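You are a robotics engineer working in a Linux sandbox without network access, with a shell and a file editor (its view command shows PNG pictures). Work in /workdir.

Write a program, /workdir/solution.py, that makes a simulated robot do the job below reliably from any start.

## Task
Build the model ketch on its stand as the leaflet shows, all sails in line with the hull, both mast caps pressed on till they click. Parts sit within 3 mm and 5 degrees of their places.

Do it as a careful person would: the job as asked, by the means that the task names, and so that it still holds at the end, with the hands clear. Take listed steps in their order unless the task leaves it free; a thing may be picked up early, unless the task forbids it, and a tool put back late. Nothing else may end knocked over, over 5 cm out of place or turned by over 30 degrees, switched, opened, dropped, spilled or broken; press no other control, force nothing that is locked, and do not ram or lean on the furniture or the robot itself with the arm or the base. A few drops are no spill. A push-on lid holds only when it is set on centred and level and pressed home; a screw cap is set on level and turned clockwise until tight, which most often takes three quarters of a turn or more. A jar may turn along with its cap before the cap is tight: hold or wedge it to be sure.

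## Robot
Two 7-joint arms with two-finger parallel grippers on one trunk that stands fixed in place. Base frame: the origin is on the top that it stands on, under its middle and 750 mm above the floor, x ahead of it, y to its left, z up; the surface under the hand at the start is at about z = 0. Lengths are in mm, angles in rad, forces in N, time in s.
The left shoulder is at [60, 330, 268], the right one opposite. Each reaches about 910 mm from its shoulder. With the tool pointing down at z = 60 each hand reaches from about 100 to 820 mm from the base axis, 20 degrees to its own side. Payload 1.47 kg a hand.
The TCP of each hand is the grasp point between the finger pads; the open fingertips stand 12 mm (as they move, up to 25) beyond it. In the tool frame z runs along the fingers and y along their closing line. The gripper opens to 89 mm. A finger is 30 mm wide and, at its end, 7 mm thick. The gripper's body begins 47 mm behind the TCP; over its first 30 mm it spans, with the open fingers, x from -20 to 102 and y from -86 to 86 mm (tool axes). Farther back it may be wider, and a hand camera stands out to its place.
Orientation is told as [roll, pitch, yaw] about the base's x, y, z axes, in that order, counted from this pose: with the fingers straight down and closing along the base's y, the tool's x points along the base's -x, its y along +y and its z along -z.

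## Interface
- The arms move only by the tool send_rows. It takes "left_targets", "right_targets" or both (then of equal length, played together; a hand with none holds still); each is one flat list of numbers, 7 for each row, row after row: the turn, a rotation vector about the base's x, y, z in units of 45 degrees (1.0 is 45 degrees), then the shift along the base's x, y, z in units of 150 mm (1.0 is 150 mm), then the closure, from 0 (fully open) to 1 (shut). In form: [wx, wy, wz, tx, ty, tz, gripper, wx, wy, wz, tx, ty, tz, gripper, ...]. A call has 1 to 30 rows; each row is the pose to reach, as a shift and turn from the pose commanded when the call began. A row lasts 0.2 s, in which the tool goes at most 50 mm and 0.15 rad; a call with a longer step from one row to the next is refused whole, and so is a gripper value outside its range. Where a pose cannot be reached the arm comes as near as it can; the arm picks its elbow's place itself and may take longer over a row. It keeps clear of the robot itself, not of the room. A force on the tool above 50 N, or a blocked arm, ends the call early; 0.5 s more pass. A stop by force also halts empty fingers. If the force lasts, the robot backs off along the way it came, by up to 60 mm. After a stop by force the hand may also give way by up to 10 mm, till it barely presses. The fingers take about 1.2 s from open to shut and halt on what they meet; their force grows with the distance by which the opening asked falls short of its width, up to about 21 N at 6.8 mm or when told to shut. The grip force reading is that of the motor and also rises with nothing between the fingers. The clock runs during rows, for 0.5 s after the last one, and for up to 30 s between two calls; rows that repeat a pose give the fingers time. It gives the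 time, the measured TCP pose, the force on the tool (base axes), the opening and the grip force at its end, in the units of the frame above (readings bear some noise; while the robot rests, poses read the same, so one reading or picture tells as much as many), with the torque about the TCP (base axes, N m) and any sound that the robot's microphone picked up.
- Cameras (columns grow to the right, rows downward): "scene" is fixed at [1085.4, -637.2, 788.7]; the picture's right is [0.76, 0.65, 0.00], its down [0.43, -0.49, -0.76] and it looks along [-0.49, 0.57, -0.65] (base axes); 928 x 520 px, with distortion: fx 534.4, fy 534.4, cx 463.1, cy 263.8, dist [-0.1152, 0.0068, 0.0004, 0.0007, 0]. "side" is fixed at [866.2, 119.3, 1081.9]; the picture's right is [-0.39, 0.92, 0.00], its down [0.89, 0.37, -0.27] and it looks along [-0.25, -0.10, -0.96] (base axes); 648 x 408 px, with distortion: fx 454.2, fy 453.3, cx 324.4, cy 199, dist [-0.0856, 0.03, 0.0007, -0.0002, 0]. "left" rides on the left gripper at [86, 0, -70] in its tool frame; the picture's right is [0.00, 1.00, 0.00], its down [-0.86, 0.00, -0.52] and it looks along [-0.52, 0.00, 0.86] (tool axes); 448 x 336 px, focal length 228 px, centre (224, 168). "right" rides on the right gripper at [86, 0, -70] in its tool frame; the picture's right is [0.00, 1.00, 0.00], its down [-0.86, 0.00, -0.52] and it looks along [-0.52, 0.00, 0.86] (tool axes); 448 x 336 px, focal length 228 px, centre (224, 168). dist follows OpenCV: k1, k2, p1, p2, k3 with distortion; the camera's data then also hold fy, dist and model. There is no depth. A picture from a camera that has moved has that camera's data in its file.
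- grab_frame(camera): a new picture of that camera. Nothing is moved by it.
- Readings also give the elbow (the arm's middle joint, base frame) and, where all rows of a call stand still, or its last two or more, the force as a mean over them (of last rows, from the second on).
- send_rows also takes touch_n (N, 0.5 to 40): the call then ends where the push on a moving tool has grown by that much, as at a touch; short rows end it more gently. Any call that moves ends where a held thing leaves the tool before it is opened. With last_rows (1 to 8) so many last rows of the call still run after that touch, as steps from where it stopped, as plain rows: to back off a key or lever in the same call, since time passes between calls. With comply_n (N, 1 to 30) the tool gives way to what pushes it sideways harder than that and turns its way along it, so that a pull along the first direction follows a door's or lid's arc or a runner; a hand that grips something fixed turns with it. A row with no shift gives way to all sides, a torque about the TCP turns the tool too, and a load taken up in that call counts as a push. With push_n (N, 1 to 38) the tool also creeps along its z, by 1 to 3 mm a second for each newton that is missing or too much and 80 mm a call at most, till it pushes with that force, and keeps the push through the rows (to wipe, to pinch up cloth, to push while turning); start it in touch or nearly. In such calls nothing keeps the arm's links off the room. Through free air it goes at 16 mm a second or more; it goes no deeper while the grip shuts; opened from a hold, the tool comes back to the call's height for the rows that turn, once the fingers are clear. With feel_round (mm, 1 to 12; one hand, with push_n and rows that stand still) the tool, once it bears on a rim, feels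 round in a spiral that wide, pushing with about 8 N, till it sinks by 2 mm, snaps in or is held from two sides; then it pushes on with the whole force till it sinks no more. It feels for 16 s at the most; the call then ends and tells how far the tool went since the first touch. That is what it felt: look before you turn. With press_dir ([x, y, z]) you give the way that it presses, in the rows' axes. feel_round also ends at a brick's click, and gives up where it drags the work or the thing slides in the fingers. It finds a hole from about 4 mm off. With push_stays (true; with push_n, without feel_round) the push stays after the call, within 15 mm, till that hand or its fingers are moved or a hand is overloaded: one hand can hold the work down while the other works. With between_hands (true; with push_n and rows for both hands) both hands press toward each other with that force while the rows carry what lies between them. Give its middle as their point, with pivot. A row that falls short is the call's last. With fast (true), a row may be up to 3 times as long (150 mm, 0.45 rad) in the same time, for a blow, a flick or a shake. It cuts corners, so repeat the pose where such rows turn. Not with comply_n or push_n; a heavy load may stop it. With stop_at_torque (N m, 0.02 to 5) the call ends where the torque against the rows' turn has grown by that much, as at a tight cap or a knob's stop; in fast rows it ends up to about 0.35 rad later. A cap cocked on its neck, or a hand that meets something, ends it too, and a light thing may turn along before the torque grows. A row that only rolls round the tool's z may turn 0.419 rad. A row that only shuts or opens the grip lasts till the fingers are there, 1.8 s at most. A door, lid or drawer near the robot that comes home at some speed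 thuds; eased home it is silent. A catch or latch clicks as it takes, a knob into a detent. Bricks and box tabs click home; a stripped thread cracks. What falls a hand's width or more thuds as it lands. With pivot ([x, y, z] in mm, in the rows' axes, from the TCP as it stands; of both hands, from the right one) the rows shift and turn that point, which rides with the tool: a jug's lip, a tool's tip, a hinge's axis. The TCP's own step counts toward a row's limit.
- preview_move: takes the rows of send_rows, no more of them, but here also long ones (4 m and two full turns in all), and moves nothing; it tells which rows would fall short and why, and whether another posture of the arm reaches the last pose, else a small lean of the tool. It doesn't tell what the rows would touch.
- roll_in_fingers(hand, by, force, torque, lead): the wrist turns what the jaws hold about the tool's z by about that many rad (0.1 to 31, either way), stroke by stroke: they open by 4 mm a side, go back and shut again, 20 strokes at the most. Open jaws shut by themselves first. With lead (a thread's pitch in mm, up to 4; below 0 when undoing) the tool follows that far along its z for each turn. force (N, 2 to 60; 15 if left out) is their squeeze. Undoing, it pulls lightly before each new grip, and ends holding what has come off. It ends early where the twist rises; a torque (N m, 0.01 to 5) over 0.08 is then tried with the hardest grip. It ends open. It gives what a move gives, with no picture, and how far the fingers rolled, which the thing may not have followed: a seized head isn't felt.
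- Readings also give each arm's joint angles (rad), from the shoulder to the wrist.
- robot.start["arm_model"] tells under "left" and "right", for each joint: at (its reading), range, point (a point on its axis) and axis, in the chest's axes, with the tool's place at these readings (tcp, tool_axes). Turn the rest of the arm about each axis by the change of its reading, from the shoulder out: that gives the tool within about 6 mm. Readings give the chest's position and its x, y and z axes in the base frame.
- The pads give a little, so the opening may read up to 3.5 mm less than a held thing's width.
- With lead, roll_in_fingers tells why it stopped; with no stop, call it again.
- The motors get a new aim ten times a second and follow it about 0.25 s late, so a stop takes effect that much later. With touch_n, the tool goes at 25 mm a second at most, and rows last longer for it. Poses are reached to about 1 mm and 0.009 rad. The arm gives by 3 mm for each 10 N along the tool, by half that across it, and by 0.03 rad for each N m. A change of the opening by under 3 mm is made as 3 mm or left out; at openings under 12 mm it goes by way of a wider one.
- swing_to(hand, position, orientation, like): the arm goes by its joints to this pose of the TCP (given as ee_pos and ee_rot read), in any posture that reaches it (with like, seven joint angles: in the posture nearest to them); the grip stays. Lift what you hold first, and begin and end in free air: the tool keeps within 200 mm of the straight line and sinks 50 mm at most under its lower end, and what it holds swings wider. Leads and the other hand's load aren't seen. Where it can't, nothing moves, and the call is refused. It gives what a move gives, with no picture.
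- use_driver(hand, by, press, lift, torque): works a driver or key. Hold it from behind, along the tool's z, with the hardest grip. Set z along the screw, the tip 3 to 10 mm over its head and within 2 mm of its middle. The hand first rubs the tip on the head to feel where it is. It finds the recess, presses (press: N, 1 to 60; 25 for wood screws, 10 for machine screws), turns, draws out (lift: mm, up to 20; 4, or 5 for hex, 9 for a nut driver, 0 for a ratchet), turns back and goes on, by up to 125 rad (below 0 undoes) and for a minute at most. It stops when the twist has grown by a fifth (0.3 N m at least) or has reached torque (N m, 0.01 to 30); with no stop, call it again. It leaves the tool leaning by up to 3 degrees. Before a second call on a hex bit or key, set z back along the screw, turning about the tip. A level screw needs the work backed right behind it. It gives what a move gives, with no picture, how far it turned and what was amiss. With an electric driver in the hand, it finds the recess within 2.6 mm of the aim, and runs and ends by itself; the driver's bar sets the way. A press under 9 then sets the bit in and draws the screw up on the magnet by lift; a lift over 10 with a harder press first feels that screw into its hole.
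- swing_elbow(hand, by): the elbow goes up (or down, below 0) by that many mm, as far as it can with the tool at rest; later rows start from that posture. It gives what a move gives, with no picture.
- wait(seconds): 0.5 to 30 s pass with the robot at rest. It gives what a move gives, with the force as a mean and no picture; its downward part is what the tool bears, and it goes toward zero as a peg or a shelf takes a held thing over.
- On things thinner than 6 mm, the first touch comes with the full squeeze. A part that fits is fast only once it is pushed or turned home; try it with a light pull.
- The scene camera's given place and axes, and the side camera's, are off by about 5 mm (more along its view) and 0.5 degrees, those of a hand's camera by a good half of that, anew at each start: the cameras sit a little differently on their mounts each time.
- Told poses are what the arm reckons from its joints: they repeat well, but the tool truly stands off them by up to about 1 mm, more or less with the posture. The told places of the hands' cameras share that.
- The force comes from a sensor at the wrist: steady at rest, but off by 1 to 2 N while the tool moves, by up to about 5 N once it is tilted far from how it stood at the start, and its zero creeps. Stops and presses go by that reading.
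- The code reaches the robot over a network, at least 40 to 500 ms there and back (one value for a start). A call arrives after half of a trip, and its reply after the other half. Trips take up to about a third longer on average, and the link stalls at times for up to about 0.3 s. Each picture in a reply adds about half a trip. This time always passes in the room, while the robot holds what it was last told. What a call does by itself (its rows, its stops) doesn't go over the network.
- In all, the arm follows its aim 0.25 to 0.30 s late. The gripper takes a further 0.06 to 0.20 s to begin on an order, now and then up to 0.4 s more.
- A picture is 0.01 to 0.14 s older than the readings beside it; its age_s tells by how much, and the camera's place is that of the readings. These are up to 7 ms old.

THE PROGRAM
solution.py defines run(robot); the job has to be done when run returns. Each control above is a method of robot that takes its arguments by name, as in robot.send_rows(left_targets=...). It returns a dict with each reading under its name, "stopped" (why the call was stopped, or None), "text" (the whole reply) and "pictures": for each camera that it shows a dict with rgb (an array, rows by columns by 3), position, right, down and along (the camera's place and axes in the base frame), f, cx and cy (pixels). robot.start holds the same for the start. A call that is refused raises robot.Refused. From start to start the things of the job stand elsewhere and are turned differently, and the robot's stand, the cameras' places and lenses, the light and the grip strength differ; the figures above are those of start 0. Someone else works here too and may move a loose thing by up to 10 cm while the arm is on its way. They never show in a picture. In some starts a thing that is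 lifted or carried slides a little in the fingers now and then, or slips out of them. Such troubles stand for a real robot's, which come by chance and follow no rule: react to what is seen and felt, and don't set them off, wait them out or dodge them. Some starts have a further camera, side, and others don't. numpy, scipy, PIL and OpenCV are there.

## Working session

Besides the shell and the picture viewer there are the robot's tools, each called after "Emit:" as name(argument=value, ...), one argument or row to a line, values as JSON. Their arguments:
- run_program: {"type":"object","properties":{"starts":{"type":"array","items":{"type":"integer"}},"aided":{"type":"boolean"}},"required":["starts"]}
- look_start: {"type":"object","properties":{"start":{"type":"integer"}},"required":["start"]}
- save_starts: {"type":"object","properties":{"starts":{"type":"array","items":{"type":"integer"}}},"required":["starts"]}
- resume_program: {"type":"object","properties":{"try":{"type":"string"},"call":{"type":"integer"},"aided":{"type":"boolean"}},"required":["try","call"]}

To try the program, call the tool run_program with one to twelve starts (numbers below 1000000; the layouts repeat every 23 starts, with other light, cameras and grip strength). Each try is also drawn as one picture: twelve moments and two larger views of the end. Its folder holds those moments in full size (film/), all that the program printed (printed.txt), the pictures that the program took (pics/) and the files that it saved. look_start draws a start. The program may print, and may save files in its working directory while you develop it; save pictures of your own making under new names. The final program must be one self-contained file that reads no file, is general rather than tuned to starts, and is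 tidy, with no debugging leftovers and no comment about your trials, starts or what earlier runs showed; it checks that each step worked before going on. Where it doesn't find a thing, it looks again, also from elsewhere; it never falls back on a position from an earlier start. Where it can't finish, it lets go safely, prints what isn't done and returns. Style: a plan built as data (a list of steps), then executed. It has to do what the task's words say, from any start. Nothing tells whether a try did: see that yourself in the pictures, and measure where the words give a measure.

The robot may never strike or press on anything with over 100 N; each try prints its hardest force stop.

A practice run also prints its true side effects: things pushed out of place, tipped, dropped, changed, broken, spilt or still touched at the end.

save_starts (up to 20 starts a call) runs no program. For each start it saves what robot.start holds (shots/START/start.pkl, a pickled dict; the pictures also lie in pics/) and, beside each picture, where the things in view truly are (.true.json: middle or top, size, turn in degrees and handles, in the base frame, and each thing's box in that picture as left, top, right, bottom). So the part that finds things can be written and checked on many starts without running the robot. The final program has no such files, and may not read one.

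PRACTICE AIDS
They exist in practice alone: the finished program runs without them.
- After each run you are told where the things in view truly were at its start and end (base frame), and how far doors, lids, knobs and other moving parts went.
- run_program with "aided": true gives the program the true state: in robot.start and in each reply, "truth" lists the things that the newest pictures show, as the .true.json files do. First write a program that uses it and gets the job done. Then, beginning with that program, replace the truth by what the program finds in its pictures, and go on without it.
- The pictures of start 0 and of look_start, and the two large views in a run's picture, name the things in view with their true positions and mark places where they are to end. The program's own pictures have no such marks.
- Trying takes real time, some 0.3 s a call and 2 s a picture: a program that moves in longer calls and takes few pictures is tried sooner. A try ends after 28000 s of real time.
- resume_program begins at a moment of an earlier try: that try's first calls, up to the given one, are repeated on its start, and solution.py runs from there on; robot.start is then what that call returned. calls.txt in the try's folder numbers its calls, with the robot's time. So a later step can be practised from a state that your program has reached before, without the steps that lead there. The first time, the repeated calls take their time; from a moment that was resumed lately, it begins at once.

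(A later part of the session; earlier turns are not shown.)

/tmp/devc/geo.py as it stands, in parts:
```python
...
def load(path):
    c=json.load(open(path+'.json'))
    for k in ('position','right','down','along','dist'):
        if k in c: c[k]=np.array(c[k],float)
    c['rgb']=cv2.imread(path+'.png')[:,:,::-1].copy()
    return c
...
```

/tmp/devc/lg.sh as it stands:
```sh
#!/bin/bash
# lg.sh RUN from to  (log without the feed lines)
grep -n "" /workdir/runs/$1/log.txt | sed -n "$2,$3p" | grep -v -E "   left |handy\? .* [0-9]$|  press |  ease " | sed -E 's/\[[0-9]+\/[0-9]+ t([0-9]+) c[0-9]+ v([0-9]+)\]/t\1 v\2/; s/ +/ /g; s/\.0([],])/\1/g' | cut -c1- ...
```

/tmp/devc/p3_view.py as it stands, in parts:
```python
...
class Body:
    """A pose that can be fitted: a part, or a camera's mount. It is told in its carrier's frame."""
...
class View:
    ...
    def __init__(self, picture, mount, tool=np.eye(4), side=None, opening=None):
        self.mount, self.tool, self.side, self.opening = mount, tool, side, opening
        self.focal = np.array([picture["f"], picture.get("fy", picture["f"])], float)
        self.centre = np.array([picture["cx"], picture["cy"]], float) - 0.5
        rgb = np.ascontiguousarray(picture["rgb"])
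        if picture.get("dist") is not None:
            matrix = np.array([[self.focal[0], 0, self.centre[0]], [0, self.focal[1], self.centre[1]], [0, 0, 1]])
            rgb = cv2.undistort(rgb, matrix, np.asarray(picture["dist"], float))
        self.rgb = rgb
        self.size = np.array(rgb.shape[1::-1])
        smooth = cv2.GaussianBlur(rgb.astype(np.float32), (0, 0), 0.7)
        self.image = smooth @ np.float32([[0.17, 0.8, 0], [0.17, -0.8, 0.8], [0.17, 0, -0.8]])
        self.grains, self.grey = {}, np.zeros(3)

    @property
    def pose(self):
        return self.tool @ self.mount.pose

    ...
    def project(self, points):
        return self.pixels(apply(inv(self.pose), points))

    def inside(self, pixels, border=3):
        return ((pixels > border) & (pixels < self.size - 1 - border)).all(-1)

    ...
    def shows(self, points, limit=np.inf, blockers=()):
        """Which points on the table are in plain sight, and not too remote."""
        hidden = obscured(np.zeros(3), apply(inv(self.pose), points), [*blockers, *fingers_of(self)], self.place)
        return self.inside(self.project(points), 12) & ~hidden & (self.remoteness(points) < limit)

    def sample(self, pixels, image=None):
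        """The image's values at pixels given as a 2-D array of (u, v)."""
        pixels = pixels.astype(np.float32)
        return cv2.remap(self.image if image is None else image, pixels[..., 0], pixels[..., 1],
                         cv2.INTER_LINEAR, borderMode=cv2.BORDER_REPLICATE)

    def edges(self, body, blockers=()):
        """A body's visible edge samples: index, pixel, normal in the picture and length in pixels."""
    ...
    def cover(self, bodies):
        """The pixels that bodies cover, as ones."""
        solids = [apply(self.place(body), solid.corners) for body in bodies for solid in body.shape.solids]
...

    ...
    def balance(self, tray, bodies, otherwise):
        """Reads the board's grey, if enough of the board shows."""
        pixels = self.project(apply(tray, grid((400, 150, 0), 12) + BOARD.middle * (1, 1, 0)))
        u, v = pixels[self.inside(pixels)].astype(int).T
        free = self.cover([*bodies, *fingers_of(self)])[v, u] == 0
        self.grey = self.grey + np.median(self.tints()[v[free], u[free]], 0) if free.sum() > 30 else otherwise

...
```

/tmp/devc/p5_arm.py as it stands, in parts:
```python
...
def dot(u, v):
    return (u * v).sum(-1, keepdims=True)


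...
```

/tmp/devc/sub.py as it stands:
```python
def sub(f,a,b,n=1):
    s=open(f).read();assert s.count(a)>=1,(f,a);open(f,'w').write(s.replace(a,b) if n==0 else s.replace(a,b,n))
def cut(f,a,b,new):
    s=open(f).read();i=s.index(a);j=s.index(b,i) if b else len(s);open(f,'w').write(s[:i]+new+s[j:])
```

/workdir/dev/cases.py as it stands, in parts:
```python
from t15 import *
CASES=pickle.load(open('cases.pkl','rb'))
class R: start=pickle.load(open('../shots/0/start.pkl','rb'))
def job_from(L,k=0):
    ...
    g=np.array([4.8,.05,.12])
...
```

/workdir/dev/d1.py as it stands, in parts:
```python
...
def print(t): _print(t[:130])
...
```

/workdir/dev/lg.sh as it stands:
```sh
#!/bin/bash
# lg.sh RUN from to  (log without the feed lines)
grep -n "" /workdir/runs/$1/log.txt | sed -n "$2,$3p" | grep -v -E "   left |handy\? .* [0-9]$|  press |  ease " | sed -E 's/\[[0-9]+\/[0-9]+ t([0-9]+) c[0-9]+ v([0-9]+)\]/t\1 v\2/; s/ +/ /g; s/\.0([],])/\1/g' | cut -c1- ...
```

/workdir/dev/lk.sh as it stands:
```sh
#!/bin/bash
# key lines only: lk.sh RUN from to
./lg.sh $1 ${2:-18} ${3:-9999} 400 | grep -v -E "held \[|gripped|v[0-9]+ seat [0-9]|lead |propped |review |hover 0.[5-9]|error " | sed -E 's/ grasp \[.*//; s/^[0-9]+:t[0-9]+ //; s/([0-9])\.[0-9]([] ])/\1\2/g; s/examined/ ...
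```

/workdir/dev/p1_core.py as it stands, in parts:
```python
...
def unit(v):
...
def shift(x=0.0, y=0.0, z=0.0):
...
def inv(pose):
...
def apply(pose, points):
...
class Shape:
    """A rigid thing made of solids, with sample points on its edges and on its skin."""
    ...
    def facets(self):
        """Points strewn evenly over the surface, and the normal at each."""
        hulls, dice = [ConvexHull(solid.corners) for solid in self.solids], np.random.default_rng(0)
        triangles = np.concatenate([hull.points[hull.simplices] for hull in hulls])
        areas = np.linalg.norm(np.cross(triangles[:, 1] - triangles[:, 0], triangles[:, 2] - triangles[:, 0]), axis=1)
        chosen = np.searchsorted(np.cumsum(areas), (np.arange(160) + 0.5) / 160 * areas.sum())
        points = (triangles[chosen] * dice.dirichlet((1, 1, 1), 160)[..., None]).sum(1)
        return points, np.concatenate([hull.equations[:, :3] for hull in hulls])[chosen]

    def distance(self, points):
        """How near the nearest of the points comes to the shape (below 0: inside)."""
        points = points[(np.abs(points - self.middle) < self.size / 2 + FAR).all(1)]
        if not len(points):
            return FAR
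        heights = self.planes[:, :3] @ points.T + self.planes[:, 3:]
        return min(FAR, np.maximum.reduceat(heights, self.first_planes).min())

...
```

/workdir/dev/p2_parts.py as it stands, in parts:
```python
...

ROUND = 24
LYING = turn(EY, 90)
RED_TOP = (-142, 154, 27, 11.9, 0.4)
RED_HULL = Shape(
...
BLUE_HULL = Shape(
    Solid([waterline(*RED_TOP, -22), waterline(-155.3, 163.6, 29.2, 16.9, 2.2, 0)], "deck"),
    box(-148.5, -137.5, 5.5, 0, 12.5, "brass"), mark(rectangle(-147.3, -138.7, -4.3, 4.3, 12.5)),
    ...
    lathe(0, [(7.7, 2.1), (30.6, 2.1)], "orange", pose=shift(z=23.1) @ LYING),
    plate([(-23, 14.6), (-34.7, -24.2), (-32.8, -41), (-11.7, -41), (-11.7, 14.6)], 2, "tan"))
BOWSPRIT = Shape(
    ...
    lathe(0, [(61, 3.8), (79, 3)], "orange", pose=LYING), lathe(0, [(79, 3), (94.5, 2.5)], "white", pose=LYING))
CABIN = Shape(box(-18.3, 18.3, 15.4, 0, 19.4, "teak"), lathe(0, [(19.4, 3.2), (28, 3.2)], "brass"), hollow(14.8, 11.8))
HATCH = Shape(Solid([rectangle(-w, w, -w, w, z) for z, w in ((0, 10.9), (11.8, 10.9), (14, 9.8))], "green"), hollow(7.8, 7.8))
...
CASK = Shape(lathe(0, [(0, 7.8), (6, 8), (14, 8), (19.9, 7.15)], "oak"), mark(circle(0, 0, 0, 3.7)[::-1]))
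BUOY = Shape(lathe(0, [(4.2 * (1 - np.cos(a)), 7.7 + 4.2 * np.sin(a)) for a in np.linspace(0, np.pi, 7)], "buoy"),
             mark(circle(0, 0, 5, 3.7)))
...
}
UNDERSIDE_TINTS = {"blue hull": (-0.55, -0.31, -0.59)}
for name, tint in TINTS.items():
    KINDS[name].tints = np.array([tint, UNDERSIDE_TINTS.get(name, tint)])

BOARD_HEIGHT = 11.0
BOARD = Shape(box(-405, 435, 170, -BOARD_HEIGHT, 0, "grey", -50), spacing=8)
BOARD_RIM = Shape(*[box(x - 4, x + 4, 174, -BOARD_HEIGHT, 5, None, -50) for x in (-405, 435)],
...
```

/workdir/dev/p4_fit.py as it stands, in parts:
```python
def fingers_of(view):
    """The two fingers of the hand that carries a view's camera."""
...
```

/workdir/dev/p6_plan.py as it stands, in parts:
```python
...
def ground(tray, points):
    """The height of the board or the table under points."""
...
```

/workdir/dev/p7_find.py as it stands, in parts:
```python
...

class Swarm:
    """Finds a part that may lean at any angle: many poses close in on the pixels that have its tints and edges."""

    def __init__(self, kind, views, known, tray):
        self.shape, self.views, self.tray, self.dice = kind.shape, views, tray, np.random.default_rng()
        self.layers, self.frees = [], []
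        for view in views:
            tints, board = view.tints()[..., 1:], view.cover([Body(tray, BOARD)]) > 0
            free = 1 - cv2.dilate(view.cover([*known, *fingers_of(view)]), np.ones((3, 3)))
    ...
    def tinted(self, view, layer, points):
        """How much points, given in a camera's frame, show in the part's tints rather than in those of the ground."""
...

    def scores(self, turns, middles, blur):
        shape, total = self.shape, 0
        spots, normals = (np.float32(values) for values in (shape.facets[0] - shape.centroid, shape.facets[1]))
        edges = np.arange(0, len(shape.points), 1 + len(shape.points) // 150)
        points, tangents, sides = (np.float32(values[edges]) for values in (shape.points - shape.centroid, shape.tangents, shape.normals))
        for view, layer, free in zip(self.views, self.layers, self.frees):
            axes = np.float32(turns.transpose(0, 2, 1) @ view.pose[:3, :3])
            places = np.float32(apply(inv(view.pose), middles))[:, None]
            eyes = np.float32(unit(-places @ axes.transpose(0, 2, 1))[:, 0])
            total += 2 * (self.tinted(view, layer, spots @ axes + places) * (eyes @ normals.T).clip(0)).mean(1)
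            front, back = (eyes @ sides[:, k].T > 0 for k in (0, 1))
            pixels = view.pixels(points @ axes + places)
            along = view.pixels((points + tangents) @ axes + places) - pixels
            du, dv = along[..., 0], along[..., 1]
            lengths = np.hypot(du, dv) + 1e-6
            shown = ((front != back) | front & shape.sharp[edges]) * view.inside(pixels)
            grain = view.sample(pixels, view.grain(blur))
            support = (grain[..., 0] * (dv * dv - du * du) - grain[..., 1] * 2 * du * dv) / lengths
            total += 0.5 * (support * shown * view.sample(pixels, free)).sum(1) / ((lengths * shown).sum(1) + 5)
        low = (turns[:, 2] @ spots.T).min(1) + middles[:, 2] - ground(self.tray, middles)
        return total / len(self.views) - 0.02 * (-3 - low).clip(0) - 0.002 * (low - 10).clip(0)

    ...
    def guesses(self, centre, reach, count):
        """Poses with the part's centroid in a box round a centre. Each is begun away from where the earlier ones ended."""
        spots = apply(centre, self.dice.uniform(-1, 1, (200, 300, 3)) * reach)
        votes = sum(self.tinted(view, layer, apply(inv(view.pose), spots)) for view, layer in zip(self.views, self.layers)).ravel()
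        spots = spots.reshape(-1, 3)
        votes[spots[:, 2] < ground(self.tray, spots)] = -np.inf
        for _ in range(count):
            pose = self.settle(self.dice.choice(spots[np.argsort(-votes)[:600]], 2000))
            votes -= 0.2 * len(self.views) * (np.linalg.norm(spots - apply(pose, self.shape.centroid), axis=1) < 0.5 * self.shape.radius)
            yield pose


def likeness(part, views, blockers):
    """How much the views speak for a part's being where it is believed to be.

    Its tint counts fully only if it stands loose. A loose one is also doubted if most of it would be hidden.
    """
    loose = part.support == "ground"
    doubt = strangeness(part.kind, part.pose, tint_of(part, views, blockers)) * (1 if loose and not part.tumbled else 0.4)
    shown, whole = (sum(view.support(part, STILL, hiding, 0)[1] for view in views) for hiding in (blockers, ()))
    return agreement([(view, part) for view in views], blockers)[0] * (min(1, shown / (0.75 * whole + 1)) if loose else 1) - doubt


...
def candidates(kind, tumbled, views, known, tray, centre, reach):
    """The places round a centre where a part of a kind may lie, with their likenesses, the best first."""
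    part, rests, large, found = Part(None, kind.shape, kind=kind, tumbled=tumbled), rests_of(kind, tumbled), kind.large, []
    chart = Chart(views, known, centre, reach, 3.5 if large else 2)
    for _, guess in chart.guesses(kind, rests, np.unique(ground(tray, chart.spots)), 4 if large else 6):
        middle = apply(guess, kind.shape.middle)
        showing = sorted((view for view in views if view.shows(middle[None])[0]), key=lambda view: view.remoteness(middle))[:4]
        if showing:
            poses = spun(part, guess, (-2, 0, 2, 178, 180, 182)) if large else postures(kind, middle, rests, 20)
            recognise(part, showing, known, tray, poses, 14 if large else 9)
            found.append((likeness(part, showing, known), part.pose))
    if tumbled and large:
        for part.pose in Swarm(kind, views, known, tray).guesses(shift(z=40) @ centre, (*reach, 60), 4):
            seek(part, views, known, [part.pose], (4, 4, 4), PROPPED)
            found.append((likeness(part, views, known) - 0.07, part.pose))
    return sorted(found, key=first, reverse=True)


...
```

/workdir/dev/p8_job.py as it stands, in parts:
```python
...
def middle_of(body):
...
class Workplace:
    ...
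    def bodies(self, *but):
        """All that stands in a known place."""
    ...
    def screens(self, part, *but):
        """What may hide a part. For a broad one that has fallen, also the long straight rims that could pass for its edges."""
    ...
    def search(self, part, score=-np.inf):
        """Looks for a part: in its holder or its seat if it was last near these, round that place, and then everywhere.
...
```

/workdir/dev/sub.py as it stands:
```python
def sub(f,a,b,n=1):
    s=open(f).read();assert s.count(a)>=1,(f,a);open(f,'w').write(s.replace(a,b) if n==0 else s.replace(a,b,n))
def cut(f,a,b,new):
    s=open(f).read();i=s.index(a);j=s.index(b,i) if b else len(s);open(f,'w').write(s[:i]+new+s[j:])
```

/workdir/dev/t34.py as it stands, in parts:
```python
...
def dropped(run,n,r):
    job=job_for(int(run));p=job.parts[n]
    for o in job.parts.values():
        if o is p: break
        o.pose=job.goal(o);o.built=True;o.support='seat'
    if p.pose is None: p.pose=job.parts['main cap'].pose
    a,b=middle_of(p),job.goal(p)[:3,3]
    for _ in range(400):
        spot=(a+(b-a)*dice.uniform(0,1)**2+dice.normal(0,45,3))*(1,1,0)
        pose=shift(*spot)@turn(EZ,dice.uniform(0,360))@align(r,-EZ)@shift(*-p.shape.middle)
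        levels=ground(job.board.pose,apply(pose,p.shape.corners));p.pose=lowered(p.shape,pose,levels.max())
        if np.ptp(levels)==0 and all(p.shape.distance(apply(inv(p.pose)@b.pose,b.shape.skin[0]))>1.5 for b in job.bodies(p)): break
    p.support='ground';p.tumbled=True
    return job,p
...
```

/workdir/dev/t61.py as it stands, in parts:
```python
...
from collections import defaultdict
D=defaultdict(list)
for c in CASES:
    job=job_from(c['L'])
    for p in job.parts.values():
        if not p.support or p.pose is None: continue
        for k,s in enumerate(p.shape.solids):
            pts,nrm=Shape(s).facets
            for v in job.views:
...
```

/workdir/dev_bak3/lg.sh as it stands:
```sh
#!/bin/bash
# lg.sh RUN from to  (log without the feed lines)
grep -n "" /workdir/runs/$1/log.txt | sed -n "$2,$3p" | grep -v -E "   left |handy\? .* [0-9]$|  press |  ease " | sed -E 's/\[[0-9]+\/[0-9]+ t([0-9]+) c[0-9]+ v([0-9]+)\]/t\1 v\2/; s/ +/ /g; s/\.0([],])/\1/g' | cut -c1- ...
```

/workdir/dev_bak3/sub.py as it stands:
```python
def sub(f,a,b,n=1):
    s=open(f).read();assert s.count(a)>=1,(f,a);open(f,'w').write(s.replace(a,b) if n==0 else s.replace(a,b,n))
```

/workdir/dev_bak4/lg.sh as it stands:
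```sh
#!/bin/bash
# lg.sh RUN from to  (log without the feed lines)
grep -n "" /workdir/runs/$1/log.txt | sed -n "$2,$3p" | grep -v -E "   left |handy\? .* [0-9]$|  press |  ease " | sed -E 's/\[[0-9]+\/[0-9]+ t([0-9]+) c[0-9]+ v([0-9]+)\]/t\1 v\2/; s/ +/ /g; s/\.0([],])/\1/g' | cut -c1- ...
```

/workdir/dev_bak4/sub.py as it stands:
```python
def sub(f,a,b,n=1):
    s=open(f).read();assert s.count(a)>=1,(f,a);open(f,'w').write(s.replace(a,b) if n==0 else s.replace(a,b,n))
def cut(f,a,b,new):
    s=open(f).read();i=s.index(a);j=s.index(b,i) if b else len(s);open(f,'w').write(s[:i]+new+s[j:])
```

```bash
cd /workdir/dev; python - <<'E'
from sub import sub
sub('t61.py',"pts,nrm=Shape(s).facets","pts,nrm=FAC(s)")
sub('t61.py',"D=defaultdict(list)","D=defaultdict(list)\n@cache\ndef FAC(s):\n    d=s.drawn;s.drawn=True;f=Shape(s).facets;s.drawn=d;return f")
E
python t61.py
```

```text
brass cabin 1 top 66 [-0.06  0.18  0.58] [0.53 0.18 0.47]
brass cabin 1 side 27 [-1.27  0.44  0.89] [0.67 0.33 0.65]
brass main cap 0 top 51 [-0.45  0.22  0.82] [0.54 0.13 0.48]
brass main cap 0 side 70 [-0.52  0.24  0.86] [0.32 0.06 0.24]
brass mizzen cap 0 top 43 [-0.55  0.23  0.83] [0.32 0.08 0.32]
brass mizzen cap 0 side 61 [-0.44  0.22  0.81] [0.33 0.05 0.22]
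buoy lifebuoy 0 top 73 [-0.11  0.47  0.44] [0.25 0.16 0.25]
buoy lifebuoy 0 side 59 [-0.34  0.51  0.5 ] [0.52 0.35 0.47]
canvas foresail 1 top 30 [0.03 0.06 0.17] [0.22 0.04 0.06]
canvas foresail 1 side 24 [-0.15  0.09  0.22] [0.26 0.05 0.07]
canvas topsail 0 top 19 [-0.22  0.06  0.17] [0.61 0.05 0.11]
canvas topsail 0 side 18 [0.11 0.05 0.14] [0.62 0.04 0.11]
canvas topsail 1 top 26 [0.48 0.01 0.06] [0.46 0.07 0.08]
canvas topsail 1 side 14 [-0.23  0.09  0.2 ] [0.75 0.06 0.11]
deck blue hull 0 top 116 [-0.01  0.19  0.39] [0.31 0.04 0.11]
green hatch 0 top 58 [-0.33 -0.47  0.04] [0.46 0.25 0.06]
green hatch 0 side 58 [-0.63 -0.45  0.06] [0.86 0.15 0.1 ]
oak cask 0 top 59 [-0.13  0.25  0.39] [0.37 0.1  0.25]
oak cask 0 side 45 [-0.95  0.27  0.48] [0.63 0.09 0.24]
orange bowsprit 0 top 70 [-0.17  0.43  0.92] [0.2  0.06 0.3 ]
orange bowsprit 0 side 17 [-0.75  0.46  1.02] [0.66 0.09 0.36]
orange bowsprit 1 top 60 [-0.14  0.37  0.88] [0.17 0.04 0.19]
orange bowsprit 1 side 44 [-0.42  0.38  0.84] [0.38 0.05 0.23]
orange large sail 2 top 67 [-0.85  0.6   0.86] [0.67 0.34 0.68]
orange large sail 2 side 67 [-0.63  0.48  0.73] [0.59 0.3  0.58]
orange large sail 3 top 47 [-0.23  0.39  0.93] [0.22 0.06 0.24]
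orange large sail 3 side 41 [-0.49  0.46  1.03] [0.3  0.16 0.13]
orange long mast 0 side 20 [-0.4   0.43  1.13] [0.58 0.05 0.12]
orange rudder 2 top 56 [-0.05  0.31  0.74] [0.41 0.13 0.36]
orange rudder 2 side 46 [-0.36  0.32  0.65] [0.6  0.15 0.65]
orange short mast 0 side 27 [-0.57  0.45  1.06] [0.6  0.07 0.2 ]
orange small sail 2 side 54 [-0.47  0.35  0.57] [0.47 0.2  0.43]
orange small sail 2 top 63 [-0.51  0.39  0.63] [0.75 0.34 0.57]
orange small sail 3 top 45 [-0.29  0.42  0.87] [0.27 0.1  0.35]
orange small sail 3 side 39 [-0.42  0.45  1.  ] [0.36 0.08 0.2 ]
tan large sail 0 side 54 [-1.01  0.72  0.81] [0.59 0.06 0.14]
tan large sail 0 top 42 [-1.1   0.73  0.65] [0.78 0.43 0.21]
tan large sail 1 side 36 [-0.89  0.72  0.83] [0.26 0.03 0.07]
tan rudder 3 side 21 [-0.95  0.79  0.48] [0.48 0.1  0.08]
tan small sail 0 side 45 [-1.09  0.7   0.81] [0.42 0.07 0.17]
tan small sail 0 top 40 [-0.99  0.71  0.59] [0.69 0.26 0.17]
tan small sail 1 side 28 [-0.93  0.72  0.84] [0.51 0.06 0.13]
teak cabin 0 top 74 [-0.42  0.26  0.19] [0.49 0.19 0.27]
teak cabin 0 side 25 [-0.38  0.06  0.08] [0.73 0.11 0.2 ]
white bowsprit 2 top 56 [0.41 0.01 0.  ] [0.19 0.02 0.04]
white bowsprit 2 side 42 [0.18 0.02 0.02] [0.45 0.03 0.06]
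white long mast 1 side 11 [0.15 0.04 0.05] [0.56 0.04 0.08]
white rudder 1 top 58 [ 0.51  0.   -0.02] [0.16 0.05 0.11]
white rudder 1 side 26 [-0.06  0.06  0.1 ] [0.44 0.1  0.18]
white short mast 1 side 31 [0.04 0.05 0.07] [0.49 0.05 0.09]
yellow dinghy 0 top 58 [-0.06  0.19  1.14] [0.37 0.06 0.55]
yellow dinghy 0 side 64 [-0.28  0.21  1.21] [0.63 0.06 0.36]
```

```bash
cd /workdir/dev; rm -rf ../dev_bak5; mkdir ../dev_bak5; cp p[1-9]_*.py d1.py ../dev_bak5/; grep -n "facets\|\.colour\|tints" p*.py | cut -c1-150; cat sub.py
cat > t60.py <<'E'
"t60.py [indices]: replays first search rounds"
from cases import *
from multiprocessing import Pool
def one(i):
    c=CASES[i];job=job_from(c['L']);p=job.parts[c['name']];t=np.array(c['truth']['centre'],float)
    last=middle_of(p);p.support=None;p.tumbled=True;t0=time.process_time()
    C=candidates(p.kind,True,job.views,job.screens(p),job.board.pose,shift(*last[:2],11),(180,180))
    d=[np.linalg.norm(apply(pose,p.shape.middle)-t) for s,pose in C];lim=25 if p.kind.large else 9
    true=max([s for (s,_),x in zip(C,d) if x<lim],default=-1);false=max([s for (s,_),x in zip(C,d) if x>max(30,p.shape.radius)],default=-1)
    return '%d %s %d: %.2f/%.2f%s %.0fs'%(i,c['name'],c['truth']['tilt'],true,false,' BAD'*int(true<false+.05),time.process_time()-t0)
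if __name__=='__main__':
    I=eval('['+sys.argv[1]+']') if len(sys.argv)>1 else range(len(CASES))
    with Pool(2) as P: print(' | '.join(P.map(one,I,1)))
E
OMP_NUM_THREADS=1 OPENBLAS_NUM_THREADS=1 timeout 570 python t60.py
```

```text
p1_core.py:102:        self.colour, self.drawn = colour, drawn
p1_core.py:222:    def facets(self):
p2_parts.py:62:    tints: np.ndarray = None  # seen from above and from below
p2_parts.py:195:    KINDS[name].tints = np.array([tint, UNDERSIDE_TINTS.get(name, tint)])
p3_view.py:153:    def tints(self):
p3_view.py:162:        self.grey = self.grey + np.median(self.tints()[v[free], u[free]], 0) if free.sum() > 30 else otherwise
p7_find.py:84:def strangeness(kind, pose, tints):
p7_find.py:85:    """How much tints speak against a part that lies like this, on the scale of agreements."""
p7_find.py:87:    tint = (1 - under, under) @ kind.tints
p7_find.py:88:    spread = np.array([0.25, 0.05, 0.09]) + np.abs(tint) * (0, 0.15, 0.1) + np.ptp(kind.tints, axis=0) * under * (1.1 - under)
p7_find.py:89:    return 0.03 * (((tints - tint) / spread) ** 2).sum(-1).clip(max=20)
p7_find.py:100:        seen.append(view.tints()[v, u][~hidden[nearest]])
p7_find.py:110:        self.layers = [(view, view.tints(), 1 - cv2.dilate(view.cover([*known, *fingers_of(view)]), np.ones((5, 5)))) for view in views
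p7_find.py:114:        """The grain and the tints at a height."""
p7_find.py:117:            for view, tints, free in self.layers:
p7_find.py:122:                total, weight = total + np.dstack([grain, view.sample(pixels, tints)]) * share, weight + share
p7_find.py:164:    """Finds a part that may lean at any angle: many poses close in on the pixels that have its tints and edges."""
p7_find.py:170:            tints, board = view.tints()[..., 1:], view.cover([Body(tray, BOARD)]) > 0
p7_find.py:172:            table = np.median(tints[~board & (free > 0)], 0) if (free[~board] > 0).any() else 0
p7_find.py:173:            strange = np.linalg.norm(tints - table * ~board[..., None], axis=2)
p7_find.py:174:            unlike = np.linalg.norm(tints[:, :, None] - kind.tints[:, 1:], axis=3).min(2)
p7_find.py:179:        """How much points, given in a camera's frame, show in the part's tints rather than in those of the ground."""
p7_find.py:185:        spots, normals = (np.float32(values) for values in (shape.facets[0] - shape.centroid, shape.facets[1]))
def sub(f,a,b,n=1):
    s=open(f).read();assert s.count(a)>=1,(f,a);open(f,'w').write(s.replace(a,b) if n==0 else s.replace(a,b,n))
def cut(f,a,b,new):
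    s=open(f).read();i=s.index(a);j=s.index(b,i) if b else len(s);open(f,'w').write(s[:i]+new+s[j:])
0 topsail 90: 0.67/0.11 12s | 1 topsail 90: 0.54/0.19 15s | 2 long mast 90: 0.74/0.42 13s | 3 foresail 14: 0.57/0.21 20s | 4 small sail 56: 0.64/-0.13 12s | 5 topsail 1: 0.58/0.26 12s | 6 small sail 90: 0.75/-0.03 16s | 7 large sail 26: 0.61/0.16 18s | 8 topsail 90: 0.65/0.38 15s | 9 foresail 41: 0.57/0.10 17s | 10 mizzen cap 90: 0.39/0.23 2s | 11 small sail 90: 0.74/0.00 17s | 12 large sail 99: 0.63/-0.08 21s | 13 topsail 90: 0.59/0.22 17s | 14 main cap 87: 0.55/0.12 3s | 15 long mast 90: 0.84/0.50 21s | 16 small sail 71: 0.63/-0.01 17s | 17 large sail 100: 0.77/-0.01 18s | 18 topsail 90: 0.63/0.14 15s | 19 foresail 26: 0.55/0.07 22s | 20 main cap 90: 0.54/0.12 2s | 21 small sail 22: 0.66/-0.06 20s | 22 large sail 42: 0.58/0.18 19s | 23 topsail 76: 0.68/0.08 15s | 24 foresail 90: 0.49/0.22 23s | 25 main cap 90: 0.48/0.14 1s | 26 blue hull 0: 0.59/-1.00 28s | 27 red hull 0: 0.86/-0.14 23s | 28 blue hull 0: 0.60/-1.00 27s | 29 rudder 55: 0.43/0.14 21s | 30 cask 0: 0.63/0.18 3s | 31 hatch 0: 0.58/0.04 3s | 32 dinghy 0: 0.65/0.25 11s | 33 cabin 0: 0.55/0.29 22s | 34 lifebuoy 0: 0.46/0.10 1s | 35 red hull 0: 0.87/0.01 15s | 36 bowsprit 101: 0.58/0.34 16s | 37 cask 0: 0.60/0.14 1s | 38 hatch 0: 0.59/-0.07 2s | 39 dinghy 0: 0.65/0.11 14s | 40 cabin 151: -1.00/0.32 BAD 20s | 41 lifebuoy 0: 0.44/0.07 1s | 42 blue hull 0: 0.59/-1.00 25s | 43 cask 0: 0.59/0.14 3s | 44 hatch 90: 0.51/0.11 3s | 45 dinghy 0: 0.74/0.17 16s | 46 cabin 0: 0.59/0.21 19s | 47 lifebuoy 0: 0.50/0.09 0s | 48 red hull 0: 0.85/-0.12 16s | 49 rudder 55: -1.00/0.15 BAD 21s | 50 bowsprit 84: 0.62/0.38 16s | 51 cask 0: 0.63/0.17 2s | 52 hatch 0: 0.58/0.06 3s | 53 hatch 0: 0.56/0.13 3s | 54 dinghy 0: 0.74/0.21 19s |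 55 cabin 0: 0.50/0.39 16s | 56 lifebuoy 0: 0.35/0.12 0s
```

```bash
cd /workdir/dev; python - <<'E'
from sub import sub,cut
cut('p1_core.py','''        """Points strewn evenly over the surface, and the normal at each."""''','''    def distance(self, points):''','''        """Points strewn evenly over the surface, with the normal and the colour at each."""
        hulls, dice = [ConvexHull(solid.corners) for solid in self.solids], np.random.default_rng(0)
        triangles = np.concatenate([hull.points[hull.simplices] for hull in hulls])
        areas = np.linalg.norm(np.cross(triangles[:, 1] - triangles[:, 0], triangles[:, 2] - triangles[:, 0]), axis=1)
        chosen = np.searchsorted(np.cumsum(areas), (np.arange(160) + 0.5) / 160 * areas.sum())
        points = (triangles[chosen] * dice.dirichlet((1, 1, 1), 160)[..., None]).sum(1)
        colours = np.repeat([solid.colour for solid in self.solids], [len(hull.simplices) for hull in hulls])
        return points, np.concatenate([hull.equations[:, :3] for hull in hulls])[chosen], colours[chosen]

''')
sub('p2_parts.py','''(-11.7, 14.6)], 2, "tan"))''','''(-11.7, 14.6)], 2, "red"))''')
sub('p2_parts.py','''0, 19.4, "teak"), lathe''','''0, 19.4, "teak and white"), lathe''')
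sub('p2_parts.py','''2.2, 0)], "deck"),''','''2.2, 0)], "deal and blue"),''')
sub('p2_parts.py','''np.pi, 7)], "buoy"),''','''np.pi, 7)], "scarlet and white"),''')
sub('p2_parts.py','''UNDERSIDE_TINTS = {"blue hull": (-0.55, -0.31, -0.59)}
''','''UNDERSIDE_TINTS = {"blue hull": (-0.55, -0.31, -0.59), "cabin": (0.3, 0.02, 0.04)}
''')
sub('p2_parts.py','''BOARD_HEIGHT = 11.0
''','''HUES = {  # the tints of plain colours, in which brightness counts only where it exceeds the board's
    "white": (0.35, 0.02, 0.03), "canvas": (0.05, 0.07, 0.17), "deal": (0, 0.19, 0.39), "oak": (0, 0.26, 0.43), "teak": (0, 0.3, 0.22),
    "brass": (0, 0.22, 0.8), "orange": (0, 0.4, 0.9), "yellow": (0, 0.2, 1.15), "tan": (0, 0.68, 0.76), "red": (0, 0.72, 0.42),
    "scarlet": (0, 0.7, 0.7), "green": (0, -0.45, 0.05), "blue": (0, -0.31, -0.59),
}

BOARD_HEIGHT = 11.0
''')
cut('p7_find.py','class Swarm:','''    def scores(self, turns''','''class Stain:
    """For each pixel of a view, how much it has a shape's colours rather than that of the ground: from -1 to 1."""

    def __init__(self, view, shape, known, tray):
        self.view, self.colours = view, shape.facets[2]
        self.free = 1 - cv2.dilate(view.cover([*known, *fingers_of(view)]), np.ones((3, 3)))
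        weights = np.float32((0.4, 1, 1))
        tints, board = view.tints().clip((0, -9, -9)) * weights, view.cover([Body(tray, BOARD)]) > 0
        table = np.median(tints[~board & (self.free > 0)], 0) if self.free[~board].any() else 0
        strange, self.layers = np.linalg.norm(tints - table * ~board[..., None], axis=2), {}
        for colour in set(self.colours):
            unlike = np.min([np.linalg.norm(tints - HUES[name] * weights, axis=2) for name in colour.split(" and ")], 0)
            self.layers[colour] = np.float32((strange - unlike) / (strange + unlike + 0.05) * self.free)

    def at(self, points):
        """The values at the shape's facets, which are given in the camera's frame, one row for each pose."""
        pixels = self.view.pixels(points)
        values = np.zeros(pixels.shape[:2], np.float32)
        for colour, layer in self.layers.items():
            values[:, self.colours == colour] = self.view.sample(pixels[:, self.colours == colour], layer)
        return values * self.view.inside(pixels)

    def anywhere(self, points):
        """The values for any of the colours, at points given in the base frame."""
        pixels = self.view.project(points)
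        return self.view.sample(pixels, np.max(list(self.layers.values()), 0)) * self.view.inside(pixels)


def colouring(part, views, known, tray):
    """How much a part shows in its own colours where it is believed to be, from -1 to 1."""
    points, normals, _ = part.shape.facets
    total, weight = 0, 1
    for view in views:
        place = view.place(part)
        spots = apply(place, points)
        facing = -dot(normals @ place[:3, :3].T, unit(spots))[:, 0].clip(max=0) * view.inside(view.pixels(spots))
        total, weight = total + Stain(view, part.shape, known, tray).at(spots[None])[0] @ facing, weight + facing.sum()
    return total / weight


class Swarm:
    """Finds a part that may lean at any angle: many poses close in on the pixels that have its colours and edges."""

    def __init__(self, shape, views, known, tray):
        self.shape, self.tray, self.dice = shape, tray, np.random.default_rng()
        self.stains = [Stain(view, shape, known, tray) for view in views]

''')
sub('p7_find.py','''        for view, layer, free in zip(self.views, self.layers, self.frees):
''','''        for stain in self.stains:
            view = stain.view
''')
sub('p7_find.py','self.tinted(view, layer, spots @ axes + places)','stain.at(spots @ axes + places)')
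sub('p7_find.py','view.sample(pixels, free)).sum(1) / ((lengths','view.sample(pixels, stain.free)).sum(1) / ((lengths')
sub('p7_find.py','total / len(self.views)','total / len(self.stains)')
sub('p7_find.py','sum(self.tinted(view, layer, apply(inv(view.pose), spots)) for view, layer in zip(self.views, self.layers)).ravel()','sum(stain.anywhere(spots) for stain in self.stains).ravel()')
sub('p7_find.py','0.2 * len(self.views)','0.2 * len(self.stains)')
sub('p7_find.py','Swarm(kind, views','Swarm(kind.shape, views',0)
E
cat > t62.py <<'E'
"t62.py [indices]: lists candidates with colouring"
from cases import *
from multiprocessing import Pool
def one(i):
    c=CASES[i];job=job_from(c['L']);p=job.parts[c['name']];t=np.array(c['truth']['centre'],float)
    last=middle_of(p);p.support=None;p.tumbled=True;t0=time.process_time()
    C=candidates(p.kind,True,job.views,job.screens(p),job.board.pose,shift(*last[:2],11),(180,180));R=[]
    for s,p.pose in C:
        R.append((s,colouring(p,job.views,job.bodies(p),job.board.pose),np.linalg.norm(middle_of(p)-t)))
    lim=25 if p.kind.large else 9
    true=max([r for r in R if r[2]<lim],default=(-1,-1));false=sorted([r for r in R if r[2]>max(30,p.shape.radius) and r[0]>.15])[::-1][:3]
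    return '%d %s %.2f(%.2f)/%s %.0fs'%(i,c['name'],*true[:2],' '.join('%.2f(%.2f)'%r[:2] for r in false),time.process_time()-t0)
if __name__=='__main__':
    I=eval('['+sys.argv[1]+']') if len(sys.argv)>1 else range(len(CASES))
    with Pool(2) as P: print(' | '.join(P.map(one,I,1)).replace('0.','.'))
E
OMP_NUM_THREADS=1 OPENBLAS_NUM_THREADS=1 timeout 575 python t62.py
```

```text
0 topsail .67(.10)/ 12s | 1 topsail .54(.02)/.29(.22) .19(.18) 16s | 2 long mast .74(.42)/.42(-.55) .42(-.67) 15s | 3 foresail .57(.40)/.21(-.53) .16(-.57) .16(-.41) 22s | 4 small sail .64(.75)/ 15s | 5 topsail .58(.34)/.26(-.14) .22(-.33) 13s | 6 small sail .75(.78)/ 19s | 7 large sail .62(.28)/.16(-.08) 20s | 8 topsail .65(.11)/.38(-.24) 16s | 9 foresail .57(.42)/ 18s | 10 mizzen cap .39(.36)/.23(-.30) 2s | 11 small sail .74(.73)/ 17s | 12 large sail .63(.64)/ 23s | 13 topsail .59(.12)/.22(-.41) .17(-.31) 16s | 14 main cap .55(.35)/ 3s | 15 long mast .84(.48)/.50(-.53) .38(-.70) 20s | 16 small sail .63(.54)/ 17s | 17 large sail .77(.76)/ 19s | 18 topsail .63(.16)/.39(.23) 16s | 19 foresail .55(.28)/ 24s | 20 main cap .54(.46)/ 2s | 21 small sail .66(.58)/ 23s | 22 large sail .58(.41)/.18(.02) 20s | 23 topsail .68(.09)/ 16s | 24 foresail .49(.20)/.22(-.26) 23s | 25 main cap .48(.37)/ 2s | 26 blue hull .59(.21)/ 29s | 27 red hull .86(.49)/ 23s | 28 blue hull .60(.28)/ 28s | 29 rudder .43(.21)/ 22s | 30 cask .63(.27)/.18(-.34) .16(.21) 3s | 31 hatch .58(.57)/ 3s | 32 dinghy .65(.54)/.25(-.75) .21(-.77) .18(-.79) 11s | 33 cabin .55(.37)/.26(-.27) .26(-.28) 8s | 34 lifebuoy .46(.40)/ 1s | 35 red hull .87(.39)/ 17s | 36 bowsprit .58(.52)/.34(-.55) .31(-.48) .21(-.41) 17s | 37 cask .60(.34)/ 1s | 38 hatch .59(.62)/ 2s | 39 dinghy .65(.38)/ 15s | 40 cabin .53(.29)/.41(-.26) .41(-.26) .33(-.37) 14s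 | 41 lifebuoy .44(.35)/ 1s | 42 blue hull .59(.28)/ 26s | 43 cask .59(.24)/ 3s | 44 hatch .51(.41)/ 3s | 45 dinghy .74(.59)/.17(-.55) .17(-.60) .15(-.57) 16s | 46 cabin .59(.20)/.43(-.02) .22(.05) 7s | 47 lifebuoy .50(.35)/ 1s | 48 red hull .85(.50)/ 17s | 49 rudder .53(.09)/.17(-.05) .15(-.56) 22s | 50 bowsprit .62(.42)/.38(-.41) .31(-.39) .25(-.38) 17s | 51 cask .63(.41)/.17(.22) .15(.26) 2s | 52 hatch .58(.46)/ 3s | 53 hatch .56(.44)/ 3s | 54 dinghy .74(.51)/.21(-.82) .21(-.89) .15(-.78) 19s | 55 cabin .50(.07)/.29(-.43) .28(-.38) .25(.35) 12s | 56 lifebuoy .35(.29)/ 0s
```

```bash
cd /workdir/dev; n=$(grep -n "was refused" ../runs/036_start7/log.txt | head -1 | cut -d: -f1); ./lk.sh 036_start7 $((n-14)) $((n+2)) 170; grep -n -i "refus" ../runs/036_start7/calls.txt | head -3 | cut -c1-300; n=$(grep -n "DROP hatch" ../runs/036_start20/log.txt | cut -d: -f1); ./lk.sh 036_start20 $n $((n+75)) 140|head -40
```

```text
v289 ex rudder ground 2 0.30 (0.31) at [384 313 30] hd 118 tilt 63 TRUE [583, -329, 22] 88 55
v292 search rudder 3 perch 0 [0.21, 0.15, 0.15, 0.14, 0.13, 0.09, 0.08, 0.04]
v294 ex rudder ground 2 0.20 (0.23) at [404 366 15] hd -94 tilt 86 TRUE [583, -329, 22] 88 55
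v296 ex rudder ground 2 0.22 (0.35) at [553 377. 10] hd -144 tilt 62 TRUE [583, -329, 22] 88 55
v300 SETBACK a move was refused: row 1 steps farther than a row can; nothing moved
v300 FAILED rudder
v126 DROP hatch from [508. 68. 178.]
v126 SETBACK the hatch slipped out
v132 search hatch 4 perch 0 [0.51, 0.11, 0.07, -0, -0, -0.04]
v134 ex hatch ground 2 0.65 (0.66) at [559 113 21] hd -33 tilt 90 TRUE [559, 113, 22] -117 90
v134 handy? hatch None
v134 stopovers [95, 95, 96, 99, 97, 98, 99, 96] enough 98
v134 take hatch left cost 4 tilt 15
v135 hover 0.42 at [559 113 21] hd 158 tilt 90 TRUE [559, 113, 22] -117 90
v144 ex hatch ground 5 0.64 (0.64) at [429 106 21] hd 119 tilt 89 TRUE [429, 107, 22] 31 90
v144 handy? hatch None
v144 stopovers [22, 22, 13] enough 18
v144 take hatch left cost 9 tilt 6
v151 ex hatch ground 2 0.64 (0.65) at [427 101 18] hd 60 tilt 0 TRUE [427, 102, 18] -120 0
v153 ex hatch ground 2 0.66 (0.66) at [427 101. 18. ] hd 59 tilt 0 TRUE [427, 102, 18] -120 0
v153 take hatch right cost 4 tilt 1
v160 fed True short -1 rel [-0 0 -1]
v162 ex hatch seat 2 0.60 (0.63) at [499 9 94] hd 90 tilt 0 TRUE [500, 10, 94] -179 0
v162 == fit dinghy
v164 ex dinghy ground 2 0.76 (0.78) at [709 -75 19] hd 10 tilt 0 TRUE [710, -74, 19] 11 0
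v164 take dinghy right cost 8 tilt 7
v168 DROP dinghy from [653. -71. 86.]
v168 SETBACK the dinghy slipped out
v175 search dinghy 5 perch 0 [0.74, 0.17, 0.17, 0.15, 0.08, 0.07]
v177 ex dinghy ground 2 0.70 (0.72) at [667 -70 19. ] hd 31 tilt 0 TRUE [667, -69, 19] 30 0
v179 ex dinghy ground 2 0.75 (0.75) at [667 -70 19] hd 31 tilt 0 TRUE [667, -69, 19] 30 0
v179 take dinghy right cost 5 tilt 0
```

```bash
cd /workdir/dev; grep -n "was refused" -B6 ../runs/036_start7/log.txt | head -8 | cut -c1-120; python - <<'E'
import pickle,re,numpy as np
l=[x for x in open('../runs/036_start7/log.txt') if 'was refused' in x][0];c=int(re.search(r' c(\d+)',l)[1])
L=pickle.load(open('../runs/036_start7/calls.pkl','rb'))
for n,k,r in L[c-6:c+2]: print(n,k,r.get('stopped'),*[np.round(r[s+'_ee_pos']) for s in('left','right') if s+'_ee_pos' in r],*[np.round(r[s+'_ee_rot'],2) for s in('left','right') if s+'_ee_pos' in r])
E
sed -n 1,140p p6_plan.py
```

```text
320-[2473/1036 t3076 c1604 v298]     propped 0.02
321-[2473/1036 t3076 c1604 v298]     lead 0.02 0.02
322-[2490/1042 t3103 c1622 v299]     propped -0.01
323-[2490/1042 t3103 c1622 v299]     lead 0.02 0.03
324-[2521/1051 t3164 c1661 v300]     propped 0.02
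325-[2521/1051 t3164 c1661 v300]     lead 0.02 0.02
326:[2536/1052 t3205 c1682 v300] SETBACK a move was refused: row 1 steps farther than a row can; nothing moved
send_rows {} None [390. 420. 341.] [ 348. -322.  347.] [ 0.   -0.    1.57] [ 0.03 -0.02 -1.38]
send_rows {} None [390. 420. 341.] [ 390. -420.  340.] [ 0.   -0.    1.57] [-0.    0.   -1.57]
send_rows {} None [271. 356. 308.] [ 390. -420.  340.] [-0.  -0.   2.4] [ 0.    0.   -1.57]
send_rows {} None [152. 294. 277.] [ 390. -420.  340.] [-0.    0.    2.88] [ 0.    0.   -1.57]
swing_elbow {'hand': 'left', 'by': np.float64(34.34233985710472)} None [152. 294. 277.] [ 390. -420.  340.] [0.   0.   2.88] [ 0.    0.   -1.57]
send_rows {} None [140. 288. 274.] [ 390. -420.  340.] [-0.    0.    2.89] [ 0.    0.   -1.57]
send_rows {} None [140. 287. 334.] [ 390. -420.  340.] [0.   0.   2.89] [ 0.    0.   -1.57]
send_rows {} None [258. 349. 337.] [ 390. -420.  340.] [ 0.   -0.    2.49] [ 0.    0.   -1.57]


# ---------------------------------------------------------------- planning

def ground(tray, points):
    """The height of the board or the table under points."""
    on_board = (np.abs(apply(inv(tray), points) - BOARD.middle)[..., :2] < BOARD.size[:2] / 2).all(-1)
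    return tray[2, 3] - BOARD_HEIGHT * ~on_board


@cache
def hand_corners(opening):
    return np.concatenate([PALM.corners] + [apply(pose, FINGER_BULK.corners) for pose in finger_poses(opening)])


class Room:
    """What stands in the way: the skins of bodies, the board, the table and the wall beside it."""

    def __init__(self, tray, bodies):
        self.tray = tray
        rim = apply(tray, np.concatenate([np.linspace(a, b, 280) for a, b in zip(BOARD.corners[4:], BOARD.corners[[5, 6, 7, 4]])]))
        points = np.concatenate([rim] + [apply(body.pose, body.shape.skin[0]) for body in bodies])
        self.points = points[np.argsort(points[:, 2])]
        self.tall = self.points[self.points[:, 2] > 60][::6]

    def near(self, corners):
        low, high = corners.min(0) - FAR, corners.max(0) + FAR
        points = self.points[np.searchsorted(self.points[:, 2], low[2]):]
        points = points[(points[:, 0] > low[0]) & (points[:, 0] < high[0])]
        return points[(points[:, 1] > low[1]) & (points[:, 1] < high[1]) & (points[:, 2] < high[2])]

    def bounds(self, corners):
        return min((corners[:, 2] - ground(self.tray, corners)).min(), WALL - (corners[:, 1] - self.tray[1, 3]).max())

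    def clearance(self, pose, shape):
        corners = apply(pose, shape.corners)
        return min(self.bounds(corners), shape.distance(apply(inv(pose), self.near(corners))))

    def hand_clearance(self, tool, opening):
        corners = apply(tool, hand_corners(opening))
        return min(self.bounds(corners), hand_distance(apply(inv(tool), self.near(corners)), opening))

    def arm_clearance(self, shoulder, tools):
        posture = Posture(shoulder, tools)
        links = ((np.broadcast_to(shoulder, posture.hub.shape), posture.elbow, 60), (posture.elbow, posture.wrist, 52),
                 (posture.wrist - 38 * posture.axle, posture.wrist + 38 * posture.axle, 42), (posture.wrist, posture.hub, 42))
        return min(self.line_clearance(a, b, radius) for starts, ends, radius in links for a, b in zip(starts, ends))

    def line_clearance(self, a, b, radius):
        """How near tall things come to a rod between two points."""
        points = self.tall[np.searchsorted(self.tall[:, 2], min(a[2], b[2]) - radius - FAR):] - a
        along = (points @ (b - a) / ((b - a) @ (b - a))).clip(0, 1)
        return np.linalg.norm(points - along[:, None] * (b - a), axis=1).min(initial=FAR + radius) - radius


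def hand_distance(points, opening):
    """How near points, given in the tool's frame, come to the hand. The palm is given a wider berth."""
    folded = points[np.abs(points[:, 0]) < 18 + FAR]
    folded[:, 1] = np.abs(folded[:, 1])
    least = FINGER_BULK.distance(folded - (0, opening / 2, finger_tip(opening)))
    return least if least < 0 else min(least, PALM.distance(points) - 2)


def leg(shoulder, start, end, wind):
    """Poses on a straight line, with the last joint turning evenly so that it never passes its stop."""
    winds = Posture(shoulder, np.array([start, end])).wind
    winds[0] += 360 * np.round((wind - winds[0]) / 360)
    lean = align(start[:3, 2], end[:3, 2])
    count = int(max(gap(start, end)[0] / 18, abs(winds[1] - winds[0]) / 3.5, gap(start, end)[1] / 3.5)) + 1
    shares = np.arange(1, count + 1) / count
    poses = np.array([turn(rotvec(lean) * s) @ start for s in shares])
    poses[:, :3, 3] = start[:3, 3] + (end[:3, 3] - start[:3, 3]) * shares[:, None]
    rolls = winds[0] + (winds[1] - winds[0]) * shares - Posture(shoulder, poses).wind
    return [pose @ turn(EZ, roll) for pose, roll in zip(poses, rolls)], winds[1]


class NoWay(Setback):
    """No free way leads to a pose."""


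def route(arm, goal, room):
    """A free way for the hand and what it holds, as a list of legs."""
    def clearance(pose):
        load = room.clearance(pose @ arm.held.pose, arm.held.shape) if arm.held else FAR
        return min(load, room.hand_clearance(pose, arm.opening))

    def raised(pose, height):
        pose = shift(z=max(0, height - pose[2, 3])) @ pose
        inward = unit((arm.shoulder - pose[:3, 3]) * (1, 1, 0))
        for _ in range(15):
            if Posture(arm.shoulder, pose).span < 632:
                break
            pose = shift(*10 * inward) @ pose
        return pose

    def detours():
        """Stops on the way, with the room to keep: straight up and over at first, then also backing out and round."""
        yield [], 15
        for margin, height in itertools.product((15, 9), range(int(min(arm.pose[2, 3], goal[2, 3])) + 40, 520, 40)):
            yield [raised(arm.pose, height), raised(goal, height)], margin
        dice = np.random.default_rng(0)
        for _ in range(200):
            height, aside = dice.uniform(200, 480), dice.normal(0, 60, (2, 3)) * (1, 1, 0)
            outs = [pose @ shift(z=-dice.choice((0, 40, 80))) for pose in (arm.pose, goal)]
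            yield [outs[0], *[raised(shift(*move) @ pose, height) for move, pose in zip(aside, outs)], outs[1]], 9

    ends = [(arm.pose, clearance(arm.pose)), (goal, max(1, clearance(goal)))]
    links = min(5, room.arm_clearance(arm.shoulder, np.array([arm.pose, goal]))) - 1
    for vias, margin in detours():
        legs, last, wind = [], arm.pose, arm.wind
        for stop in [*vias, goal]:
            if max(gap(last, stop)) > 0.01 or stop is goal:
                poses, wind = leg(arm.shoulder, last, stop, wind)
                legs.append(poses)
                last = stop
        poses = np.concatenate(legs)
        if not Posture(arm.shoulder, poses[2:]).possible(8).all() or room.arm_clearance(arm.shoulder, poses[::2]) < links:
            continue
        if all(clearance(pose) >= min(margin, *(c - 1 + 0.2 * max(0, gap(pose, end)[0] - 50) for end, c in ends)) for pose in poses):
            return legs
    raise NoWay("no free way")


def stack(function, values):
    return np.array([function(value) for value in values])


@cache
def likes_of(kind):
    """The turns that leave a part the same."""
    return stack(lambda k: turn(EZ, 360 * k / kind.symmetry), range(kind.symmetry))


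def mismatch(kind, a, b):
    """The degrees by which two poses of a part differ, apart from turns that leave it the same."""
    return angle(a[:3, 2], b[:3, 2]) if kind.symmetry == ROUND else min(gap(a, b @ like)[1] for like in likes_of(kind))


BITES = list(itertools.product((16, 12, 9, 7, 5.5, 4, 3, 2.3), (0, -5, 5, -10, 10, -12.5, 12.5)))  # how deep, and how far off the pads' middle
```

```bash
cd /workdir/dev; python - <<'E'
from sub import sub,cut
sub('p3_view.py','''        self.grains, self.grey = {}, np.zeros(3)
''','''        self.grains, self.grey, self.tray = {}, np.zeros(3), None
''')
sub('p3_view.py','''        """Reads the board's grey, if enough of the board shows."""
''','''        """Notes where the board lies and reads its grey, if enough of it shows."""
        self.tray = tray
''')
sub('p7_find.py','def __init__(self, view, shape, known, tray):','def __init__(self, view, shape, known):')
sub('p7_find.py','view.cover([Body(tray, BOARD)]) > 0','view.cover([Body(view.tray, BOARD)]) > 0')
sub('p7_find.py','def colouring(part, views, known, tray):','def colouring(part, views, known):')
sub('p7_find.py','Stain(view, part.shape, known, tray)','Stain(view, part.shape, known)')
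sub('p7_find.py','Stain(view, shape, known, tray)','Stain(view, shape, known)')
sub('p7_find.py','''A loose one is also doubted if most of it would be hidden.
''','''A loose one is also doubted if most of it would be hidden,
    and a fallen one if it would have the colour of the ground.
''')
sub('p7_find.py','''    shown, whole = (sum(''','''    if loose and part.tumbled:
        doubt += 0.6 * max(0, -0.1 - colouring(part, views, blockers))
    shown, whole = (sum(''')
sub('p2_parts.py','''"canvas": (0.05, 0.07, 0.17),''','''"cream": (0, 0.07, 0.18),''')
sub('p2_parts.py','"canvas"','CANVAS',0)
sub('p2_parts.py','''ROUND = 24
''','''ROUND = 24
CANVAS = "cream and white"
''')
sub('t62.py',"job.bodies(p),job.board.pose)","job.bodies(p))")
E
grep -n CANVAS p2_parts.py | cut -c1-80; OMP_NUM_THREADS=1 OPENBLAS_NUM_THREADS=1 timeout 575 python t62.py 0,1,2,3,5,8,9,13,15,18,19,23,24,24,29,36,40,46,49,49,55
```

```text
124:CANVAS = "cream and white"
155:FORESAIL = Shape(box(-8, 8, 1.5, 0, 21, CANVAS), plate([(-39.4, 23), (99.5, 
177:    "topsail": Kind(*sail(63, [(-6, 3.3), (-84.1, 41), (-6, 62)], CANVAS), e
0 topsail .67(.30)/ 13s | 1 topsail .59(.35)/.19(.20) 17s | 2 long mast .74(.42)/ 16s | 3 foresail .57(.43)/ 24s | 5 topsail .58(.38)/.26(-.12) .15(-.33) 14s | 8 topsail .65(.26)/.38(-.19) 18s | 9 foresail .57(.47)/ 19s | 13 topsail .59(.29)/.15(-.29) 18s | 15 long mast .84(.48)/.25(-.53) 23s | 18 topsail .63(.25)/ 17s | 19 foresail .55(.29)/ 24s | 23 topsail .68(.25)/ 17s | 24 foresail .49(.18)/.19(-.25) 24s | 24 foresail .02(.10)/.19(-.25) 23s | 29 rudder .43(.21)/ 23s | 36 bowsprit .58(.52)/ 17s | 40 cabin .53(.29)/.27(-.26) .26(-.26) .17(-.37) 14s | 46 cabin .59(.20)/.43(-.02) .22(.05) 8s | 49 rudder .53(.09)/ 23s | 49 rudder .53(.09)/ 23s | 55 cabin .50(.07)/.25(.35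) 12s
```

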